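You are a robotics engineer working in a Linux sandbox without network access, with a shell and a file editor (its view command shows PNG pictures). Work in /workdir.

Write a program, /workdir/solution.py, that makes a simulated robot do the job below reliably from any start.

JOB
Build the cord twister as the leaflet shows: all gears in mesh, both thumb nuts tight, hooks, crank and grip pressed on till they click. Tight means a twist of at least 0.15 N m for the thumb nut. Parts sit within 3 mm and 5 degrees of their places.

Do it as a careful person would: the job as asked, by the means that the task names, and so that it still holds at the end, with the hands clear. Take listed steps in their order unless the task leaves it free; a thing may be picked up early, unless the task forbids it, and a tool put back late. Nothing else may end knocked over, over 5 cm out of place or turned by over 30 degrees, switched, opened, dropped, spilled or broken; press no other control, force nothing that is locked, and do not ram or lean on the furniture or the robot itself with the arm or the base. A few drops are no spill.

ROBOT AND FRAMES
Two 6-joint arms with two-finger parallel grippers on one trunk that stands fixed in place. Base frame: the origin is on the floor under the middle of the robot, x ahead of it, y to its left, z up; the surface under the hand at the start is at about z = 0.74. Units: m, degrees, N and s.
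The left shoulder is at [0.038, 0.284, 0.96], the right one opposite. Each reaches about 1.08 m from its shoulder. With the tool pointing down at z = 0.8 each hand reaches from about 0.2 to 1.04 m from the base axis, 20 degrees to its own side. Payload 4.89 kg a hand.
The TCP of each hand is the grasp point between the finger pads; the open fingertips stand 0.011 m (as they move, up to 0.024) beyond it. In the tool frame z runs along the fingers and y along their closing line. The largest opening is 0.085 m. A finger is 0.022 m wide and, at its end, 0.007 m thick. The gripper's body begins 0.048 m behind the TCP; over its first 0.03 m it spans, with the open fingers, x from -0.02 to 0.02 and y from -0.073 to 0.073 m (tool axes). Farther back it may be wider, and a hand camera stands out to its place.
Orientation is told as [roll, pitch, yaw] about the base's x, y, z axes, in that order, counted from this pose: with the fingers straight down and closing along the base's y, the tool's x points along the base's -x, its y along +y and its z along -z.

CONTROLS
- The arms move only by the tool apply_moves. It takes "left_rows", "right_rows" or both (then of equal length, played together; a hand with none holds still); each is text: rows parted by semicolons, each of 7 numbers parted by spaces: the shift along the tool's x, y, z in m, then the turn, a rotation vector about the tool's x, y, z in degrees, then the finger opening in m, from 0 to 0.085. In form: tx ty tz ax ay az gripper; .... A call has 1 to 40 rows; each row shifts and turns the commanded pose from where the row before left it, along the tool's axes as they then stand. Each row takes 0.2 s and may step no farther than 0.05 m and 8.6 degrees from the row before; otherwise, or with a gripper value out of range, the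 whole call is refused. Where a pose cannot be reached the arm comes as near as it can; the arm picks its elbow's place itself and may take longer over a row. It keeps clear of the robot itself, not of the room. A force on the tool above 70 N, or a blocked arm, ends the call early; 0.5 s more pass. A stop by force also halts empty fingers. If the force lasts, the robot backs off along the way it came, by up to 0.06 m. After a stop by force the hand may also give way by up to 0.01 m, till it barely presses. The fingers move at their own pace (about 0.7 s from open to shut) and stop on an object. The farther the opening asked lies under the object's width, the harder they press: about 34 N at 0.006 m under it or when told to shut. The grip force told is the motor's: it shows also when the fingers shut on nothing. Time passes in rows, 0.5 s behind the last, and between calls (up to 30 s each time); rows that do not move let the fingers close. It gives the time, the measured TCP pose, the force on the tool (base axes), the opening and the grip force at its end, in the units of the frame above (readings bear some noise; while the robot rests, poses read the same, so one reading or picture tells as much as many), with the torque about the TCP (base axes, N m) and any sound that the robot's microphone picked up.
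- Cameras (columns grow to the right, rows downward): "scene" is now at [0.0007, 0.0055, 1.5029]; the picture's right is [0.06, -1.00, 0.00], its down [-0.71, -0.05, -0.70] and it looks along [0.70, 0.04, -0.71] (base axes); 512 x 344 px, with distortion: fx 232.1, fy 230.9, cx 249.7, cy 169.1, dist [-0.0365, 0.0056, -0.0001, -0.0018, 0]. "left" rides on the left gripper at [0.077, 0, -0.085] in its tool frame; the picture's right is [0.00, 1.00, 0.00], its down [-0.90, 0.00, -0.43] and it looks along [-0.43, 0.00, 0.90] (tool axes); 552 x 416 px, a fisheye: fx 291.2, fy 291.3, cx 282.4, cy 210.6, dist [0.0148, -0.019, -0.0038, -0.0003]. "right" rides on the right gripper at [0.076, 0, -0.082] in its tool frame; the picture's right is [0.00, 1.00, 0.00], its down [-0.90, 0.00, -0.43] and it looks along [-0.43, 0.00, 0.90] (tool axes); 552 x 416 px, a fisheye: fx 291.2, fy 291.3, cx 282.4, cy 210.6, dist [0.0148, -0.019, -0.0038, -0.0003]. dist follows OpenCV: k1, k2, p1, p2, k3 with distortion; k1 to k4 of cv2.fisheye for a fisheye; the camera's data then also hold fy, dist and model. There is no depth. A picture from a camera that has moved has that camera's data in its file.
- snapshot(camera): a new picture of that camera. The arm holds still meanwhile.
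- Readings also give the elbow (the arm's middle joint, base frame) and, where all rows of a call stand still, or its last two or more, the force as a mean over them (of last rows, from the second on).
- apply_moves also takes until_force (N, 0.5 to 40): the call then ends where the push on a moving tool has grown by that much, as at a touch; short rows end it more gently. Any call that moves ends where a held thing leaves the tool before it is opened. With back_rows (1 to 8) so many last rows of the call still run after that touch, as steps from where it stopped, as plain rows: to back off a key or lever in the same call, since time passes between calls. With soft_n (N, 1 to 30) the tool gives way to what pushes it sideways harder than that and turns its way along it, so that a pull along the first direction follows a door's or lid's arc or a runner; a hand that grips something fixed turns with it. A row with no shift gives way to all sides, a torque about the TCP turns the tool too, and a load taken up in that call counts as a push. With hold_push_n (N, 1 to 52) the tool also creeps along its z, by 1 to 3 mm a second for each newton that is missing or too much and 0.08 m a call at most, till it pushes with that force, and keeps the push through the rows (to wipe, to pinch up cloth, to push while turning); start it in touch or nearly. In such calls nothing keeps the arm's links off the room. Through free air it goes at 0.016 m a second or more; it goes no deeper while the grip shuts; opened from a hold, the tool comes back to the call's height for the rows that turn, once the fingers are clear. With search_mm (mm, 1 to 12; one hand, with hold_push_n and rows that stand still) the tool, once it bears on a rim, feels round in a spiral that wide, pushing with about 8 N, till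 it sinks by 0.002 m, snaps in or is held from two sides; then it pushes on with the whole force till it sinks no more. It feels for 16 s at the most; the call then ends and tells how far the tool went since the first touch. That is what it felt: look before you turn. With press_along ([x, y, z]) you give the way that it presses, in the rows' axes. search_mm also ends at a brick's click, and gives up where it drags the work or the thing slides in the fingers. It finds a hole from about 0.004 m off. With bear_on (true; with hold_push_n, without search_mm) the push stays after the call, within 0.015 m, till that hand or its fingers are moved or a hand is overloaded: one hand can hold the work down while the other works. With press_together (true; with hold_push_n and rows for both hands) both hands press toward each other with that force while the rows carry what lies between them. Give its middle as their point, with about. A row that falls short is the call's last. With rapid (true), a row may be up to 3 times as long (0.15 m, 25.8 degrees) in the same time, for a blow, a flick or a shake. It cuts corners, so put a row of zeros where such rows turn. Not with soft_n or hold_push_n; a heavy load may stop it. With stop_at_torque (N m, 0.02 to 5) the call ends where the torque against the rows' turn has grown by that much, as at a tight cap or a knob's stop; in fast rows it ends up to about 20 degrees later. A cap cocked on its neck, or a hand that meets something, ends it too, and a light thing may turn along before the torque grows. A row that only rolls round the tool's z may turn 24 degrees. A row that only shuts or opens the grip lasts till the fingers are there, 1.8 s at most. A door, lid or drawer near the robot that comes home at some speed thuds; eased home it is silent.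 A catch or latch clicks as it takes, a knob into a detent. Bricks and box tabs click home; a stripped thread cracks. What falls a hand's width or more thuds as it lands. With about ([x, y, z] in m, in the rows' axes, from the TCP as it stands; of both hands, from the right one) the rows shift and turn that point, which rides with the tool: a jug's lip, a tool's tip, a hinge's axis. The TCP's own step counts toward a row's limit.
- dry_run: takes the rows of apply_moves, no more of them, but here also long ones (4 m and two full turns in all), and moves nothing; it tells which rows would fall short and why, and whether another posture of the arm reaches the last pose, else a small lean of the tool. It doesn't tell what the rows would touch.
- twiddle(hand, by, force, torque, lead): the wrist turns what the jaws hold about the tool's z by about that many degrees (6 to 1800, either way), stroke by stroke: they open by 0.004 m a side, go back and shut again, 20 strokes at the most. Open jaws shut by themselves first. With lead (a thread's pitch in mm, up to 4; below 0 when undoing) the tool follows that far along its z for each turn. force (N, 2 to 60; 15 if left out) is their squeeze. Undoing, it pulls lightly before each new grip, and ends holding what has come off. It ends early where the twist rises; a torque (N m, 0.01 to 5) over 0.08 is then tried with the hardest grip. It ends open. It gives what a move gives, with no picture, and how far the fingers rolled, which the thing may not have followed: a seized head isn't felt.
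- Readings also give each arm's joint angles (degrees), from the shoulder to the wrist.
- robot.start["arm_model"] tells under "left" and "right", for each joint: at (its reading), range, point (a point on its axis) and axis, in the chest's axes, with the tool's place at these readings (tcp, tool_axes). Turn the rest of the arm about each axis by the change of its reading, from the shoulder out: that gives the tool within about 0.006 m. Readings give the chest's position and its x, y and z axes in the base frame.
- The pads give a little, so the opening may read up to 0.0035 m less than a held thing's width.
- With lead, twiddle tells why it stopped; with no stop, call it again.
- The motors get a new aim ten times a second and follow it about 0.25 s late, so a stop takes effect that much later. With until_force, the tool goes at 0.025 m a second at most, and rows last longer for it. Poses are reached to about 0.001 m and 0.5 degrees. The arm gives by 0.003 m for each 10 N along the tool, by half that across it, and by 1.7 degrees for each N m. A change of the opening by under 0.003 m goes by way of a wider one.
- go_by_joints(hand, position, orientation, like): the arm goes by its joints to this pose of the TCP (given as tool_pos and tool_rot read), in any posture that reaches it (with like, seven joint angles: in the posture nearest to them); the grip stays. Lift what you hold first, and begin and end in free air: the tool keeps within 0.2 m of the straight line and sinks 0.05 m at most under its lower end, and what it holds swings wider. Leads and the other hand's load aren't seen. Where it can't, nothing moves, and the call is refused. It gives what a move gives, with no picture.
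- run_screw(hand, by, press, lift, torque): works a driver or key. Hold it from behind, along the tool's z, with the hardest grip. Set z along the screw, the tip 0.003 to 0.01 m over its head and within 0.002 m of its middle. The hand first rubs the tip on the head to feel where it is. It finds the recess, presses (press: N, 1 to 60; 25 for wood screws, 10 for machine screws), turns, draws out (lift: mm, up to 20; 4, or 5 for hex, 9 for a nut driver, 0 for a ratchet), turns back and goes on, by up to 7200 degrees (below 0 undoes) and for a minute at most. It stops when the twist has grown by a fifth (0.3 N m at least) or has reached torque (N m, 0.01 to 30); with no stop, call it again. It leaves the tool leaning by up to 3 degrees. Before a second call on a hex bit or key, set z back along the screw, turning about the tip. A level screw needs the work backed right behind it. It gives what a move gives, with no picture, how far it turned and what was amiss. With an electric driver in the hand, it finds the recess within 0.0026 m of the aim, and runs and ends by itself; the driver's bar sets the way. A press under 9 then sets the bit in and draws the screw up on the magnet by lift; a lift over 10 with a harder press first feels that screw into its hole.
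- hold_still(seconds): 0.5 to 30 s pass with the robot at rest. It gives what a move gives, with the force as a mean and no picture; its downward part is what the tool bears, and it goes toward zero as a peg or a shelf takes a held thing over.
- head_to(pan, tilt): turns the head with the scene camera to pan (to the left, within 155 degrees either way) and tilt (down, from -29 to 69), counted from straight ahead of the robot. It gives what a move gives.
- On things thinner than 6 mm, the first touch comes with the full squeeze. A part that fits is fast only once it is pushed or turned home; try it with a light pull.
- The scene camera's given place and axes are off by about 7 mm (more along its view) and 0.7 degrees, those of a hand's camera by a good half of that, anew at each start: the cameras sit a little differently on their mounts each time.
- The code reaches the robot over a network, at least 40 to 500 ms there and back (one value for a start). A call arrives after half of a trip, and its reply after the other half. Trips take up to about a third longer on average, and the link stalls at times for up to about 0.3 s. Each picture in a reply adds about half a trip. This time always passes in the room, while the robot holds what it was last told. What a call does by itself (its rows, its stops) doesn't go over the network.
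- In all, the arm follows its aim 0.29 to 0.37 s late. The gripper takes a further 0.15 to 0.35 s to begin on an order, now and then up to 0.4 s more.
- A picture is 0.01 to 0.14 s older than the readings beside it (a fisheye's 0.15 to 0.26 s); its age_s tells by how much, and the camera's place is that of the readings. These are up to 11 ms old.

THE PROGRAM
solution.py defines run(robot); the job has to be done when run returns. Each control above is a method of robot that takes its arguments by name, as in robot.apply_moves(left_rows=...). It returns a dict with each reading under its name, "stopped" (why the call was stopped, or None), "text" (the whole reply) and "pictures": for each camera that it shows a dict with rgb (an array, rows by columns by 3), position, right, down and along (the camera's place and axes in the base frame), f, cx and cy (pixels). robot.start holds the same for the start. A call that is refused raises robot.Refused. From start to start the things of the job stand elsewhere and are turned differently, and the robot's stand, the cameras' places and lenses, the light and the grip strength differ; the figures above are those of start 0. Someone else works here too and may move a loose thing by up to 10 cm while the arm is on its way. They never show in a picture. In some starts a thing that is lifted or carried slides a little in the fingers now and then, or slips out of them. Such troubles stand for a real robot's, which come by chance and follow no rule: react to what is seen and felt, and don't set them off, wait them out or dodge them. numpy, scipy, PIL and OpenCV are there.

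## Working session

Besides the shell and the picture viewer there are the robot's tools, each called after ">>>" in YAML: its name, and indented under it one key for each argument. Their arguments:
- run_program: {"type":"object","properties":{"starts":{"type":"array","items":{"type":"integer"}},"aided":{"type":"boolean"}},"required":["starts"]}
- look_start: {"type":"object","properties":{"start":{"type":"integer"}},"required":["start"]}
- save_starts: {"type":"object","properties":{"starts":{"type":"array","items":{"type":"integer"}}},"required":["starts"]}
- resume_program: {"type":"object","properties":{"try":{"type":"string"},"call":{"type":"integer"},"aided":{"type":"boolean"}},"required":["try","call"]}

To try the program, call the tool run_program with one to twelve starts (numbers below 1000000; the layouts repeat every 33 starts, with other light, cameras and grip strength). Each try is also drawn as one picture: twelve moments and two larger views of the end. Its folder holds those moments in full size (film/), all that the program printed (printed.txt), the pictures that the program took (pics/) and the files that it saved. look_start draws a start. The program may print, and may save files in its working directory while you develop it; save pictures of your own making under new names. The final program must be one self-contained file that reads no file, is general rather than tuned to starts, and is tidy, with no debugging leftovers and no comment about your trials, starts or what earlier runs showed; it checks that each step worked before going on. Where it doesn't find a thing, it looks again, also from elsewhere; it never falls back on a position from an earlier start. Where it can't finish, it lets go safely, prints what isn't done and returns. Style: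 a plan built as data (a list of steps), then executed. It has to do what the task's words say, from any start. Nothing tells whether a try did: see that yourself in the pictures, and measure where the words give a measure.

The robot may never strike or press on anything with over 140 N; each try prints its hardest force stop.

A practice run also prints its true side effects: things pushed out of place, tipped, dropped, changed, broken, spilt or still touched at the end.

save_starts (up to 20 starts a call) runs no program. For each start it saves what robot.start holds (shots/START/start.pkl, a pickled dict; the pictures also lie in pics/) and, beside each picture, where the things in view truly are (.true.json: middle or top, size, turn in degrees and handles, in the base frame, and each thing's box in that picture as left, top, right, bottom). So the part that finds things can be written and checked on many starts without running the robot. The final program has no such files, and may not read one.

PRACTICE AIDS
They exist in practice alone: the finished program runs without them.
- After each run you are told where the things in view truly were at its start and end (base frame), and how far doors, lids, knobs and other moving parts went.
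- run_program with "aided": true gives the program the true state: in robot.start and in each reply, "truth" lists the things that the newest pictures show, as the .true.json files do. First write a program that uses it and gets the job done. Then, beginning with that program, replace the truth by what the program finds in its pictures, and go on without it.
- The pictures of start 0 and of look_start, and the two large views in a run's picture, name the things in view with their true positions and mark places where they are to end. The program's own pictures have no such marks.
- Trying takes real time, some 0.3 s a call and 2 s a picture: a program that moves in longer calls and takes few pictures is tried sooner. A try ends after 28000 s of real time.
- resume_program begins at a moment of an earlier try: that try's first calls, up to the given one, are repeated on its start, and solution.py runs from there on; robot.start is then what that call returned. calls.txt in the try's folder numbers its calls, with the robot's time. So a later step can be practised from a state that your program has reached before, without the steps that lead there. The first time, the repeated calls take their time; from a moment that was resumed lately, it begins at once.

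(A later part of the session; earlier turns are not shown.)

>>> run_program:
  starts: [1,2,3,4,6,7,9,10,12,16]
  aided: true

```text
start 1: the program ran to its end; ended at 1048 s after 440 calls; force stops 0; side effects: none; picture: runs/013_start1/film.png
truly, at the start (base frame, m): twister base middle [0.769, -0.046, 0.766], turned 5.0 degrees; idler gear middle [0.765, 0.189, 0.751], turned 47.0 degrees; large gear middle [0.738, 0.097, 0.755], turned -135.0 degrees; hook gear middle [0.669, 0.186, 0.755], turned -24.0 degrees; hook gear middle [0.657, 0.298, 0.755], turned -96.0 degrees; hook gear middle [0.775, 0.296, 0.755], turned -164.0 degrees; hook gear middle [0.67, 0.394, 0.755], turned -103.0 degrees; spacer middle [0.913, -0.167, 0.745], turned 46.0 degrees; spacer middle [0.962, -0.243, 0.745], turned 38.0 degrees; cross plate middle [0.893, 0.226, 0.76], turned -97.0 degrees; thumb nut middle [0.631, -0.51, 0.747], turned 98.0 degrees; thumb nut middle [0.629, -0.37, 0.747], turned 81.0 degrees; cord hook middle [0.813, -0.371, 0.759], turned 27.0 degrees; cord hook middle [0.674, -0.411, 0.759], turned 46.0 degrees; cord hook middle [0.907, -0.334, 0.759], turned 122.0 degrees; cord hook middle [0.749, -0.457, 0.759], turned -174.0 degrees
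truly, at the end (base frame, m): twister base middle [0.767, -0.046, 0.766], turned 5.0 degrees; idler gear middle [0.792, -0.043, 0.773], turned 22.0 degrees; large gear middle [0.712, -0.051, 0.777], turned 56.0 degrees; hook gear middle [0.756, -0.047, 0.777], turned -147.0 degrees; hook gear middle [0.789, -0.008, 0.777], turned 3.0 degrees; hook gear middle [0.828, -0.04, 0.777], turned -177.0 degrees; hook gear middle [0.795, -0.079, 0.777], turned -176.0 degrees; cross plate middle [0.767, -0.046, 0.775], turned 5.0 degrees; thumb nut middle [0.874, -0.036, 0.786], turned 107.0 degrees; thumb nut middle [0.661, -0.056, 0.786], turned 82.0 degrees; cord hook middle [0.828, -0.04, 0.804], turned 61.0 degrees; cord hook middle [0.789, -0.008, 0.804], turned 147.0 degrees; cord hook middle [0.756, -0.047, 0.804], turned 143.0 degrees; cord hook middle [0.795, -0.079, 0.804], turned -74.0 degrees; crank middle [0.722, -0.05, 0.795], turned 5.0 degrees; crank grip middle [0.737, -0.049, 0.81], turned 138.0 degrees
spacer: the fingers met something over the base
spacer: no spacer is seen within reach
The cord twister is built.

start 2: the program ran to its end; ended at 1110 s after 437 calls; force stops 0; side effects: none; picture: runs/013_start2/film.png
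truly, at the start (base frame, m): twister base middle [0.847, -0.089, 0.766], turned -154.0 degrees; idler gear middle [0.694, 0.087, 0.751], turned -104.0 degrees; large gear middle [0.701, 0.439, 0.755], turned 33.0 degrees; hook gear middle [0.646, -0.001, 0.755], turned -80.0 degrees; hook gear middle [0.668, 0.214, 0.755], turned -62.0 degrees; hook gear middle [0.788, 0.239, 0.755], turned 73.0 degrees; hook gear middle [0.752, 0.164, 0.755], turned 89.0 degrees; spacer middle [0.749, -0.292, 0.745], turned 76.0 degrees; spacer middle [0.911, -0.302, 0.745], turned -25.0 degrees; cross plate middle [0.912, 0.19, 0.76], turned -82.0 degrees; thumb nut middle [0.926, -0.438, 0.747], turned 140.0 degrees; thumb nut middle [0.695, -0.473, 0.747], turned 163.0 degrees; cord hook middle [0.86, -0.245, 0.759], turned -115.0 degrees; cord hook middle [0.728, -0.368, 0.759], turned -101.0 degrees; cord hook middle [0.674, -0.275, 0.759], turned 111.0 degrees; cord hook middle [0.969, -0.313, 0.759], turned 34.0 degrees
truly, at the end (base frame, m): twister base middle [0.757, -0.08, 0.766], turned -154.0 degrees; idler gear middle [0.735, -0.091, 0.773], turned -118.0 degrees; large gear middle [0.807, -0.056, 0.777], turned 50.0 degrees; hook gear middle [0.767, -0.075, 0.777], turned -56.0 degrees; hook gear middle [0.75, -0.123, 0.777], turned -115.0 degrees; hook gear middle [0.719, -0.058, 0.777], turned -175.0 degrees; hook gear middle [0.702, -0.107, 0.777], turned -55.0 degrees; cross plate middle [0.757, -0.079, 0.775], turned -154.0 degrees; thumb nut middle [0.853, -0.034, 0.786], turned 142.0 degrees; thumb nut middle [0.661, -0.127, 0.786], turned 172.0 degrees; cord hook middle [0.767, -0.075, 0.804], turned -122.0 degrees; cord hook middle [0.75, -0.123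, 0.804], turned -71.0 degrees; cord hook middle [0.702, -0.107, 0.804], turned 135.0 degrees; cord hook middle [0.719, -0.058, 0.804], turned 44.0 degrees; crank middle [0.798, -0.06, 0.795], turned -156.0 degrees; crank grip middle [0.785, -0.066, 0.81], turned 88.0 degrees
hook gear: the hook gear is not where it was
The cord twister is built.

start 3: the program ran to its end; ended at 1064 s after 454 calls; force stops 0; side effects: none; picture: runs/013_start3/film.png
truly, at the start (base frame, m): twister base middle [0.831, -0.107, 0.766], turned -7.0 degrees; idler gear middle [0.64, 0.126, 0.751], turned -79.0 degrees; large gear middle [0.63, -0.088, 0.755], turned -97.0 degrees; hook gear middle [0.686, 0.356, 0.755], turned -63.0 degrees; hook gear middle [0.685, 0.263, 0.755], turned 82.0 degrees; hook gear middle [0.731, 0.025, 0.755], turned -24.0 degrees; hook gear middle [0.76, 0.183, 0.755], turned -167.0 degrees; spacer middle [0.933, -0.445, 0.745], turned -77.0 degrees; spacer middle [0.922, -0.401, 0.745], turned 66.0 degrees; cross plate middle [0.932, 0.138, 0.76], turned -91.0 degrees; thumb nut middle [0.627, -0.599, 0.747], turned 27.0 degrees; thumb nut middle [0.844, -0.403, 0.747], turned 41.0 degrees; cord hook middle [0.713, -0.362, 0.759], turned 75.0 degrees; cord hook middle [0.816, -0.525, 0.759], turned -93.0 degrees; cord hook middle [0.921, -0.29, 0.759], turned -50.0 degrees; cord hook middle [0.664, -0.352, 0.759], turned -160.0 degrees
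truly, at the end (base frame, m): twister base middle [0.789, -0.109, 0.766], turned -8.0 degrees; idler gear middle [0.814, -0.112, 0.773], turned -80.0 degrees; large gear middle [0.734, -0.101, 0.777], turned 24.0 degrees; hook gear middle [0.809, -0.148, 0.777], turned 170.0 degrees; hook gear middle [0.818, -0.076, 0.777], turned 112.0 degrees; hook gear middle [0.778, -0.107, 0.777], turned 80.0 degrees; hook gear middle [0.849, -0.117, 0.777], turned 140.0 degrees; cross plate middle [0.789, -0.109, 0.775], turned -7.0 degrees; thumb nut middle [0.895, -0.123, 0.786], turned 43.0 degrees; thumb nut middle [0.683, -0.095, 0.786], turned 16.0 degrees; cord hook middle [0.849, -0.117, 0.804], turned 113.0 degrees; cord hook middle [0.809, -0.148, 0.804], turned 5.0 degrees; cord hook middle [0.778, -0.107, 0.804], turned -36.0 degrees; cord hook middle [0.818, -0.076, 0.804], turned -78.0 degrees; crank middle [0.744, -0.103, 0.795], turned -8.0 degrees; crank grip middle [0.758, -0.105, 0.81], turned -130.0 degrees
The cord twister is built.

start 4: the program ran to its end; ended at 1249 s after 523 calls; force stops 0; side effects: none; picture: runs/013_start4/film.png
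truly, at the start (base frame, m): twister base middle [0.833, -0.176, 0.766], turned -7.0 degrees; idler gear middle [0.72, 0.14, 0.751], turned 137.0 degrees; large gear middle [0.907, 0.048, 0.755], turned -4.0 degrees; hook gear middle [0.586, 0.224, 0.755], turned -36.0 degrees; hook gear middle [0.691, 0.294, 0.755], turned 36.0 degrees; hook gear middle [1.017, 0.101, 0.755], turned -94.0 degrees; hook gear middle [0.686, 0.032, 0.755], turned 103.0 degrees; spacer middle [0.673, -0.471, 0.745], turned -130.0 degrees; spacer middle [0.683, -0.03, 0.745], turned -117.0 degrees; cross plate middle [0.848, 0.221, 0.76], turned -95.0 degrees; thumb nut middle [0.634, -0.158, 0.747], turned -78.0 degrees; thumb nut middle [0.749, -0.346, 0.747], turned 121.0 degrees; cord hook middle [0.865, -0.36, 0.759], turned 176.0 degrees; cord hook middle [0.93, -0.345, 0.759], turned 34.0 degrees; cord hook middle [0.69, -0.32, 0.759], turned 55.0 degrees; cord hook middle [0.719, -0.471, 0.759], turned -4.0 degrees
truly, at the end (base frame, m): twister base middle [0.81, -0.176, 0.766], turned -7.0 degrees; idler gear middle [0.835, -0.178, 0.773], turned 133.0 degrees; large gear middle [0.755, -0.169, 0.777], turned 147.0 degrees; hook gear middle [0.871, -0.183, 0.777], turned -72.0 degrees; hook gear middle [0.84, -0.143, 0.777], turned 79.0 degrees; hook gear middle [0.831, -0.215, 0.777], turned 139.0 degrees; hook gear middle [0.8, -0.175, 0.777], turned -132.0 degrees; spacer middle [0.917, -0.188, 0.767], turned -106.0 degrees; spacer middle [0.704, -0.163, 0.767], turned -128.0 degrees; cross plate middle [0.81, -0.176, 0.775], turned -7.0 degrees; thumb nut middle [0.704, -0.163, 0.786], turned -101.0 degrees; thumb nut middle [0.917, -0.188, 0.786], turned 145.0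 degrees; cord hook middle [0.84, -0.143, 0.804], turned -98.0 degrees; cord hook middle [0.871, -0.183, 0.804], turned 45.0 degrees; cord hook middle [0.8, -0.175, 0.804], turned 76.0 degrees; cord hook middle [0.831, -0.215, 0.804], turned 88.0 degrees
hook gear: the hook gear is not where it was
spacer: no spacer is seen within reach
cross plate: the cross plate slipped from the fingers
The cord twister is built.

start 6: the program ran to its end; ended at 1021 s after 524 calls; force stops 0; side effects: none; picture: runs/013_start6/film.png
truly, at the start (base frame, m): twister base middle [0.876, -0.116, 0.766], turned -80.0 degrees; idler gear middle [0.729, -0.143, 0.751], turned 65.0 degrees; large gear middle [0.843, 0.271, 0.755], turned 39.0 degrees; hook gear middle [0.862, 0.096, 0.755], turned -121.0 degrees; hook gear middle [0.888, 0.356, 0.755], turned -178.0 degrees; hook gear middle [0.699, 0.011, 0.755], turned 43.0 degrees; hook gear middle [0.713, 0.098, 0.755], turned -107.0 degrees; spacer middle [0.698, -0.204, 0.745], turned 94.0 degrees; spacer middle [0.669, -0.433, 0.745], turned 7.0 degrees; cross plate middle [0.987, 0.199, 0.76], turned -89.0 degrees; thumb nut middle [0.86, -0.429, 0.747], turned -97.0 degrees; thumb nut middle [0.915, -0.308, 0.747], turned 101.0 degrees; cord hook middle [1.001, 0.033, 0.759], turned 28.0 degrees; cord hook middle [0.948, -0.447, 0.759], turned 147.0 degrees; cord hook middle [0.785, -0.414, 0.759], turned -129.0 degrees; cord hook middle [0.681, -0.244, 0.759], turned 17.0 degrees
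truly, at the end (base frame, m): twister base middle [0.867, -0.124, 0.766], turned -80.0 degrees; idler gear middle [0.871, -0.149, 0.773], turned 63.0 degrees; large gear middle [0.857, -0.07, 0.777], turned 76.0 degrees; hook gear middle [0.907, -0.143, 0.777], turned -148.0 degrees; hook gear middle [0.836, -0.155, 0.777], turned -28.0 degrees; hook gear middle [0.865, -0.114, 0.777], turned 92.0 degrees; hook gear middle [0.878, -0.184, 0.777], turned -177.0 degrees; spacer middle [0.848, -0.02, 0.767], turned 145.0 degrees; spacer middle [0.886, -0.23, 0.767], turned 24.0 degrees; cross plate middle [0.766, -0.173, 0.76], turned 158.0 degrees; thumb nut middle [0.86, -0.429, 0.747], turned -97.0 degrees; thumb nut middle [0.915, -0.308, 0.747], turned 101.0 degrees; cord hook middle [1.001, 0.033, 0.759], turned 28.0 degrees; cord hook middle [0.948, -0.447, 0.759], turned 147.0 degrees; cord hook middle [0.785, -0.414, 0.759], turned -129.0 degrees; cord hook middle [0.681, -0.244, 0.759], turned 17.0 degrees
hook gear: the hook gear is not where it was
cross plate: the cross plate slipped from the fingers
cross plate: the cross plate is not where it was
cross plate: the cross plate is not where it was
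cross plate: the cross plate is not where it was
cross plate: the cross plate is not where it was
cross plate: the cross plate is not where it was
cross plate: the cross plate is not where it was
cross plate: the cross plate is not where it was
cross plate: the cross plate is not where it was
cross plate: the cross plate is not where it was
Not fitted: cross plate, thumb nut, thumb nut, cord hook, cord hook, cord hook, cord hook, crank, crank grip

start 7: the program ran to its end; ended at 1147 s after 427 calls; force stops 0; side effects: none; picture: runs/013_start7/film.png
truly, at the start (base frame, m): twister base middle [0.713, -0.038, 0.766], turned -101.0 degrees; idler gear middle [0.611, 0.162, 0.751], turned -93.0 degrees; large gear middle [0.767, 0.169, 0.755], turned -63.0 degrees; hook gear middle [0.708, 0.384, 0.755], turned 28.0 degrees; hook gear middle [0.641, 0.307, 0.755], turned -63.0 degrees; hook gear middle [0.742, 0.292, 0.755], turned 5.0 degrees; hook gear middle [0.89, 0.439, 0.755], turned 96.0 degrees; spacer middle [0.694, -0.22, 0.745], turned -168.0 degrees; spacer middle [0.921, -0.177, 0.745], turned 5.0 degrees; cross plate middle [0.92, 0.158, 0.76], turned -83.0 degrees; thumb nut middle [0.836, -0.454, 0.747], turned -111.0 degrees; thumb nut middle [0.935, -0.224, 0.747], turned -149.0 degrees; cord hook middle [0.909, -0.298, 0.759], turned -154.0 degrees; cord hook middle [0.887, -0.351, 0.759], turned -53.0 degrees; cord hook middle [0.746, -0.462, 0.759], turned 117.0 degrees; cord hook middle [0.788, -0.281, 0.759], turned 118.0 degrees
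truly, at the end (base frame, m): twister base middle [0.711, -0.037, 0.766], turned -102.0 degrees; idler gear middle [0.706, -0.062, 0.773], turned -112.0 degrees; large gear middle [0.723, 0.018, 0.777], turned 32.0 degrees; hook gear middle [0.742, -0.069, 0.777], turned 13.0 degrees; hook gear middle [0.699, -0.097, 0.777], turned -166.0 degrees; hook gear middle [0.714, -0.027, 0.777], turned 44.0 degrees; hook gear middle [0.671, -0.055, 0.777], turned -107.0 degrees; cross plate middle [0.711, -0.038, 0.775], turned -102.0 degrees; thumb nut middle [0.69, -0.142, 0.786], turned -111.0 degrees; thumb nut middle [0.733, 0.067, 0.786], turned -152.0 degrees; cord hook middle [0.699, -0.097, 0.804], turned -167.0 degrees; cord hook middle [0.742, -0.069, 0.804], turned -52.0 degrees; cord hook middle [0.671, -0.055, 0.804], turned 131.0 degrees; cord hook middle [0.714, -0.027, 0.804], turned 148.0 degrees; crank middle [0.721, 0.007, 0.795], turned -101.0 degrees; crank grip middle [0.718, -0.007, 0.81], turned 87.0 degrees
cord hook: the cord hook is not where it was
The cord twister is built.

start 9: the program ran to its end; ended at 1237 s after 472 calls; force stops 0; side effects: none; picture: runs/013_start9/film.png
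truly, at the start (base frame, m): twister base middle [0.835, -0.155, 0.766], turned -88.0 degrees; idler gear middle [0.689, 0.068, 0.751], turned -162.0 degrees; large gear middle [0.699, -0.181, 0.755], turned -27.0 degrees; hook gear middle [0.701, -0.046, 0.755], turned -147.0 degrees; hook gear middle [0.761, 0.1, 0.755], turned 68.0 degrees; hook gear middle [0.691, 0.286, 0.755], turned 116.0 degrees; hook gear middle [0.833, 0.264, 0.755], turned 103.0 degrees; spacer middle [0.78, -0.52, 0.745], turned -159.0 degrees; spacer middle [0.843, -0.364, 0.745], turned -84.0 degrees; cross plate middle [0.966, 0.162, 0.76], turned -105.0 degrees; thumb nut middle [0.707, -0.361, 0.747], turned 116.0 degrees; thumb nut middle [0.668, -0.264, 0.747], turned 89.0 degrees; cord hook middle [0.945, -0.478, 0.759], turned -3.0 degrees; cord hook middle [0.949, -0.395, 0.759], turned 127.0 degrees; cord hook middle [1.027, -0.281, 0.759], turned -8.0 degrees; cord hook middle [0.794, -0.337, 0.759], turned -31.0 degrees
truly, at the end (base frame, m): twister base middle [0.834, -0.154, 0.766], turned -88.0 degrees; idler gear middle [0.835, -0.179, 0.773], turned 178.0 degrees; large gear middle [0.832, -0.098, 0.777], turned 49.0 degrees; hook gear middle [0.834, -0.143, 0.777], turned -99.0 degrees; hook gear middle [0.837, -0.215, 0.777], turned -38.0 degrees; hook gear middle [0.799, -0.18, 0.777], turned -128.0 degrees; hook gear middle [0.871, -0.177, 0.777], turned 52.0 degrees; spacer middle [0.831, -0.047, 0.767], turned -12.0 degrees; cross plate middle [0.834, -0.153, 0.775], turned -88.0 degrees; thumb nut middle [0.838, -0.261, 0.786], turned 104.0 degrees; thumb nut middle [0.83, -0.047, 0.786], turned 55.0 degrees; cord hook middle [0.871, -0.177, 0.804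], turned 17.0 degrees; cord hook middle [0.837, -0.215, 0.804], turned 139.0 degrees; cord hook middle [0.799, -0.18, 0.804], turned 10.0 degrees; cord hook middle [0.834, -0.143, 0.804], turned 44.0 degrees; crank middle [0.832, -0.109, 0.795], turned -89.0 degrees
hook gear: the hook gear slipped from the fingers
The cord twister is built.

start 10: the program ran to its end; ended at 1209 s after 477 calls; force stops 0; side effects: none; picture: runs/013_start10/film.png
truly, at the start (base frame, m): twister base middle [0.827, -0.089, 0.766], turned -85.0 degrees; idler gear middle [0.692, 0.214, 0.751], turned 41.0 degrees; large gear middle [0.97, 0.04, 0.755], turned -61.0 degrees; hook gear middle [0.693, 0.285, 0.755], turned -88.0 degrees; hook gear middle [0.715, 0.138, 0.755], turned 32.0 degrees; hook gear middle [0.819, 0.134, 0.755], turned -75.0 degrees; hook gear middle [0.795, 0.313, 0.755], turned -84.0 degrees; spacer middle [0.945, -0.248, 0.745], turned -133.0 degrees; spacer middle [1.013, -0.109, 0.745], turned 76.0 degrees; cross plate middle [0.933, 0.282, 0.76], turned -100.0 degrees; thumb nut middle [0.698, -0.222, 0.747], turned 154.0 degrees; thumb nut middle [0.875, -0.447, 0.747], turned 98.0 degrees; cord hook middle [0.741, -0.283, 0.759], turned 67.0 degrees; cord hook middle [0.852, -0.284, 0.759], turned -94.0 degrees; cord hook middle [0.648, -0.287, 0.759], turned 105.0 degrees; crank middle [0.733, -0.371, 0.75], turned -166.0 degrees
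truly, at the end (base frame, m): twister base middle [0.825, -0.09, 0.766], turned -85.0 degrees; idler gear middle [0.827, -0.115, 0.773], turned 17.0 degrees; large gear middle [0.82, -0.034, 0.777], turned 42.0 degrees; hook gear middle [0.79, -0.118, 0.777], turned 7.0 degrees; hook gear middle [0.823, -0.079, 0.777], turned 67.0 degrees; hook gear middle [0.83, -0.151, 0.777], turned -143.0 degrees; cross plate middle [0.825, -0.09, 0.775], turned -86.0 degrees; thumb nut middle [0.816, 0.017, 0.786], turned 144.0 degrees; thumb nut middle [0.833, -0.197, 0.786], turned 85.0 degrees; cord hook middle [0.83, -0.151, 0.804], turned 77.0 degrees; cord hook middle [0.79, -0.118, 0.804], turned -151.0 degrees; cord hook middle [0.823, -0.079, 0.804], turned -80.0 degrees; cord hook middle [0.862, -0.112, 0.804], turned 117.0 degrees; crank middle [0.821, -0.045, 0.795], turned -85.0 degrees; crank grip middle [0.822, -0.059, 0.81], turned 96.0 degrees
The cord twister is built.

start 12: the program ran to its end; ended at 1328 s after 580 calls; force stops 0; side effects: none; picture: runs/013_start12/film.png
truly, at the start (base frame, m): twister base middle [0.887, 0.06, 0.766], turned 174.0 degrees; idler gear middle [0.797, 0.258, 0.751], turned 17.0 degrees; large gear middle [0.802, 0.494, 0.755], turned 126.0 degrees; hook gear middle [0.73, 0.189, 0.755], turned 65.0 degrees; hook gear middle [0.81, 0.4, 0.755], turned 157.0 degrees; hook gear middle [0.661, 0.194, 0.755], turned -160.0 degrees; hook gear middle [0.711, 0.321, 0.755], turned -169.0 degrees; spacer middle [0.955, -0.349, 0.745], turned -83.0 degrees; spacer middle [0.912, -0.09, 0.745], turned -62.0 degrees; cross plate middle [0.96, 0.318, 0.76], turned -83.0 degrees; thumb nut middle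 [0.988, -0.146, 0.747], turned 104.0 degrees; thumb nut middle [0.746, -0.331, 0.747], turned -146.0 degrees; cord hook middle [0.793, -0.257, 0.759], turned -144.0 degrees; cord hook middle [0.861, -0.162, 0.759], turned -99.0 degrees; cord hook middle [0.906, -0.168, 0.759], turned -59.0 degrees; cord hook middle [0.885, -0.371, 0.759], turned 131.0 degrees
truly, at the end (base frame, m): twister base middle [0.786, 0.117, 0.766], turned 176.0 degrees; idler gear middle [0.761, 0.119, 0.773], turned 6.0 degrees; large gear middle [0.842, 0.114, 0.777], turned 101.0 degrees; hook gear middle [0.797, 0.117, 0.777], turned 60.0 degrees; hook gear middle [0.759, 0.083, 0.777], turned 60.0 degrees; hook gear middle [0.764, 0.155, 0.777], turned -59.0 degrees; hook gear middle [0.725, 0.121, 0.777], turned 30.0 degrees; spacer middle [0.679, 0.125, 0.767], turned -45.0 degrees; cross plate middle [0.787, 0.117, 0.775], turned 176.0 degrees; thumb nut middle [0.679, 0.125, 0.786], turned 87.0 degrees; thumb nut middle [0.893, 0.11, 0.786], turned -118.0 degrees; cord hook middle [0.759, 0.083, 0.804], turned -131.0 degrees; cord hook middle [0.797, 0.117, 0.804], turned -110.0 degrees; cord hook middle [0.725, 0.121, 0.804], turned -27.0 degrees; cord hook middle [0.764, 0.155, 0.804], turned 150.0 degrees; crank middle [0.831, 0.115, 0.795], turned 175.0 degrees
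idler gear: the base is not seen
thumb nut: the thumb nut slipped from the fingers
cord hook: the cord hook slipped from the fingers
The cord twister is built.

start 16: the program ran to its end; ended at 1041 s after 439 calls; force stops 0; side effects: none; picture: runs/013_start16/film.png
truly, at the start (base frame, m): twister base middle [0.811, -0.001, 0.766], turned 163.0 degrees; idler gear middle [0.633, 0.158, 0.751], turned 67.0 degrees; large gear middle [0.763, 0.184, 0.755], turned 160.0 degrees; hook gear middle [0.684, 0.532, 0.755], turned 47.0 degrees; hook gear middle [0.645, 0.412, 0.755], turned 82.0 degrees; hook gear middle [0.695, 0.279, 0.755], turned -165.0 degrees; hook gear middle [0.841, 0.502, 0.755], turned 34.0 degrees; spacer middle [0.72, -0.135, 0.745], turned 146.0 degrees; spacer middle [0.806, -0.31, 0.745], turned -50.0 degrees; cross plate middle [0.877, 0.293, 0.76], turned -92.0 degrees; thumb nut middle [0.625, -0.15, 0.747], turned 15.0 degrees; thumb nut middle [0.826, -0.176, 0.747], turned -17.0 degrees; cord hook middle [0.887, -0.275, 0.759], turned 114.0 degrees; cord hook middle [0.803, -0.48, 0.759], turned -80.0 degrees; cord hook middle [1.012, -0.145, 0.759], turned -33.0 degrees; cord hook middle [0.759, -0.443, 0.759], turned 88.0 degrees
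truly, at the end (base frame, m): twister base middle [0.76, -0.01, 0.766], turned 163.0 degrees; idler gear middle [0.736, -0.002, 0.773], turned 53.0 degrees; large gear middle [0.813, -0.027, 0.777], turned 149.0 degrees; hook gear middle [0.747, 0.032, 0.777], turned 107.0 degrees; hook gear middle [0.702, 0.009, 0.777], turned -105.0 degrees; hook gear middle [0.77, -0.013, 0.777], turned 136.0 degrees; hook gear middle [0.725, -0.037, 0.777], turned -74.0 degrees; spacer middle [0.658, 0.022, 0.767], turned -22.0 degrees; cross plate middle [0.76, -0.01, 0.775], turned 162.0 degrees; thumb nut middle [0.658, 0.022, 0.786], turned 66.0 degrees; thumb nut middle [0.862, -0.042, 0.786], turned -40.0 degrees; cord hook middle [0.77, -0.013, 0.804], turned 133.0 degrees; cord hook middle [0.725, -0.037, 0.804], turned -75.0 degrees; cord hook middle [0.747, 0.032, 0.804], turned -58.0 degrees; cord hook middle [0.702, 0.009, 0.804], turned 124.0 degrees; crank middle [0.803, -0.023, 0.795], turned 162.0 degrees
thumb nut: the thumb nut is not where it was
The cord twister is built.
```

```bash
cd /workdir; for s in 1 2 3 4 6 7 9 10 12 16; do echo "=== $s"; grep -E "TROUBLE|REFUSED|>|press|lower False" runs/013_start$s/log.txt | grep -v "heard: snap'\]" | grep -v "strokes: [0-9]*'\]" | cut -c1-210 | head -22; done
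```

```text
=== 1
  80  139     press 10
  81  142    > ['the left tool went since the first touch: [-0.0003, 0.0001, -0.0109]', 'stopped in row 5 (left hand): it sank and bears again, or is held from two sides; the commanded pose is now th'] [-1.  -0
 184  311 TROUBLE the fingers met something over the base
 204  337 TROUBLE no spacer is seen within reach
 302  679    > ['fingers rolled: 228.0', 'strokes: 5', 'stopped: the twist at the wrist rose to the torque asked for'] [0.3 0.6 0.6] 39.7
 328  874    > ['fingers rolled: 229.0', 'strokes: 4', 'stopped: the twist at the wrist rose to the torque asked for'] [-0.1  0.6  0.5] 38.4
=== 2
  83  165     press 10
  84  173    > ['the right tool went since the first touch: [0.0003, -0.0005, 0.0002]', 'stopped in row 5 (right hand): it sank and bears again, or is held from two sides; the commanded pose is now t'] [ 1.1 -1
  91  182 TROUBLE the hook gear is not where it was
 161  311     press 10
 162  318    > ['the left tool went since the first touch: [-0.0016, 0.0001, 0.0]', 'stopped in row 5 (left hand): it sank and bears again, or is held from two sides; the commanded pose is now th'] [-1.8 -0.2  
 286  695    > ['fingers rolled: 228.0', 'strokes: 4', 'stopped: the twist at the wrist rose to the torque asked for'] [ 0.4  0.3 -0.2] 38.8
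 312  892    > ['fingers rolled: 234.0', 'strokes: 4', 'stopped: the twist at the wrist rose to the torque asked for'] [-0.4  0.7  0.1] 38.7
 346  948     press 13
=== 3
 203  355     press 10
 204  361    > ['the right tool went since the first touch: [-0.0016, -0.0016, 0.0]', 'stopped in row 5 (right hand): it sank and bears again, or is held from two sides; the commanded pose is now t'] [ 0.4 -0.4
 316  699    > ['fingers rolled: 229.0', 'strokes: 4', 'stopped: the twist at the wrist rose to the torque asked for'] [ 0.2  0.3 -0.4] 38.3
 342  890    > ['fingers rolled: 230.0', 'strokes: 4', 'stopped: the twist at the wrist rose to the torque asked for'] [-0.7 -0.2  0.2] 38.9
=== 4
  78  140 TROUBLE the hook gear is not where it was
 200  370     press 10
 201  373    > ['the right tool went since the first touch: [-0.0002, 0.0001, -0.0108]', 'stopped in row 5 (right hand): it sank and bears again, or is held from two sides; the commanded pose is now t'] [0.  0.
 257  475 TROUBLE no spacer is seen within reach
 321  601    > ['stopped in row 9 (right hand): the held thing left the tool; the commanded pose is now the measured one'] [0.  0.7 0.9] 0.2
 321  601 TROUBLE the cross plate slipped from the fingers
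 385  866    > ['fingers rolled: 225.0', 'strokes: 4', 'stopped: the twist at the wrist rose to the torque asked for'] [-0.9  0.3  0.8] 38.8
 411 1068    > ['fingers rolled: 225.0', 'strokes: 4', 'stopped: the twist at the wrist rose to the torque asked for'] [ 1.  -0.3  0.7] 39.8
=== 6
 150  275 TROUBLE the hook gear is not where it was
 297  574    > ['stopped in row 18 (right hand): the held thing left the tool; the commanded pose is now the measured one'] [ 0.2  1.  -0.5] 0.0
 297  574 TROUBLE the cross plate slipped from the fingers
 322  622 TROUBLE the cross plate is not where it was
 347  674 TROUBLE the cross plate is not where it was
 372  722 TROUBLE the cross plate is not where it was
 397  772 TROUBLE the cross plate is not where it was
 422  823 TROUBLE the cross plate is not where it was
 447  874 TROUBLE the cross plate is not where it was
 472  923 TROUBLE the cross plate is not where it was
 497  970 TROUBLE the cross plate is not where it was
 522 1016 TROUBLE the cross plate is not where it was
=== 7
 240  629    > ['fingers rolled: 231.0', 'strokes: 5', 'stopped: the twist at the wrist rose to the torque asked for'] [-0.3  0.2  0.4] 38.4
 266  843    > ['fingers rolled: 226.0', 'strokes: 5', 'stopped: the twist at the wrist rose to the torque asked for'] [ 0.4 -0.2  0.9] 39.0
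 271  850 TROUBLE the cord hook is not where it was
=== 9
  71  142    > ['stopped in row 9 (right hand): the held thing left the tool; the commanded pose is now the measured one'] [-1.2  2.   1.1] 0.2
  71  142 TROUBLE the hook gear slipped from the fingers
 309  769    > ['fingers rolled: 262.0', 'strokes: 4', 'stopped: the twist at the wrist rose to the torque asked for'] [-0.7  0.7 -0.5] 39.6
 335  980    > ['fingers rolled: 226.0', 'strokes: 5', 'stopped: the twist at the wrist rose to the torque asked for'] [-0.3  0.3 -0.2] 38.7
 417 1131     press 13
=== 10
 146  274     press 10
 147  277    > ['the right tool went since the first touch: [-0.0002, -0.0001, -0.011]', 'stopped in row 5 (right hand): it sank and bears again, or is held from two sides; the commanded pose is now t'] [-0.1  
 181  343     press 10
 182  349    > ['the right tool went since the first touch: [-0.0019, -0.0011, 0.0002]', 'stopped in row 5 (right hand): it sank and bears again, or is held from two sides; the commanded pose is now t'] [-0.4  
 264  500     press 10
 265  510    > ['the right tool went since the first touch: [-0.0001, -0.0019, -0.0002]', 'stopped in row 5 (right hand): it sank and bears again, or is held from two sides; the commanded pose is now t'] [ 0.4 
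 327  786    > ['fingers rolled: 224.0', 'strokes: 4', 'stopped: the twist at the wrist rose to the torque asked for'] [ 0.  -0.9  0.7] 38.9
 353  996    > ['fingers rolled: 225.0', 'strokes: 5', 'stopped: the twist at the wrist rose to the torque asked for'] [-0.2 -0.5  0.9] 38.5
=== 12
  22   26 TROUBLE the base is not seen
 292  515    > ['stopped in row 13 (right hand): the held thing left the tool; the commanded pose is now the measured one'] [-0.5 -1.6  0.4] 0.1
 292  515 TROUBLE the thumb nut slipped from the fingers
 352  772    > ['fingers rolled: 225.0', 'strokes: 4', 'stopped: the twist at the wrist rose to the torque asked for'] [ 1.2 -0.5 -0.3] 38.9
 392 1000    > ['fingers rolled: 230.0', 'strokes: 4', 'stopped: the twist at the wrist rose to the torque asked for'] [-0.3 -0.1  0.4] 39.6
 422 1054     press 10
 423 1056    > ['the left tool went since the first touch: [-0.0005, 0.0, -0.0008]', 'heard: snap', 'stopped in row 5 (left hand): it sank and bears again, or is held from two sides; the commanded pose is now t
 436 1079    > ['stopped in row 8 (right hand): the held thing left the tool; the commanded pose is now the measured one'] [-0.2 -1.  -0.6] 0.0
 436 1079 TROUBLE the cord hook slipped from the fingers
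=== 16
 127  216     press 10
 128  223    > ['the left tool went since the first touch: [-0.0019, 0.0002, 0.0001]', 'stopped in row 5 (left hand): it sank and bears again, or is held from two sides; the commanded pose is now th'] [0.6 0.5 
 252  575    > ['fingers rolled: 229.0', 'strokes: 4', 'stopped: the twist at the wrist rose to the torque asked for'] [-1.2  0.2 -0.3] 38.5
 257  581 TROUBLE the thumb nut is not where it was
 301  803    > ['fingers rolled: 229.0', 'strokes: 4', 'stopped: the twist at the wrist rose to the torque asked for'] [ 0.8 -0.3  0.1] 38.4
```

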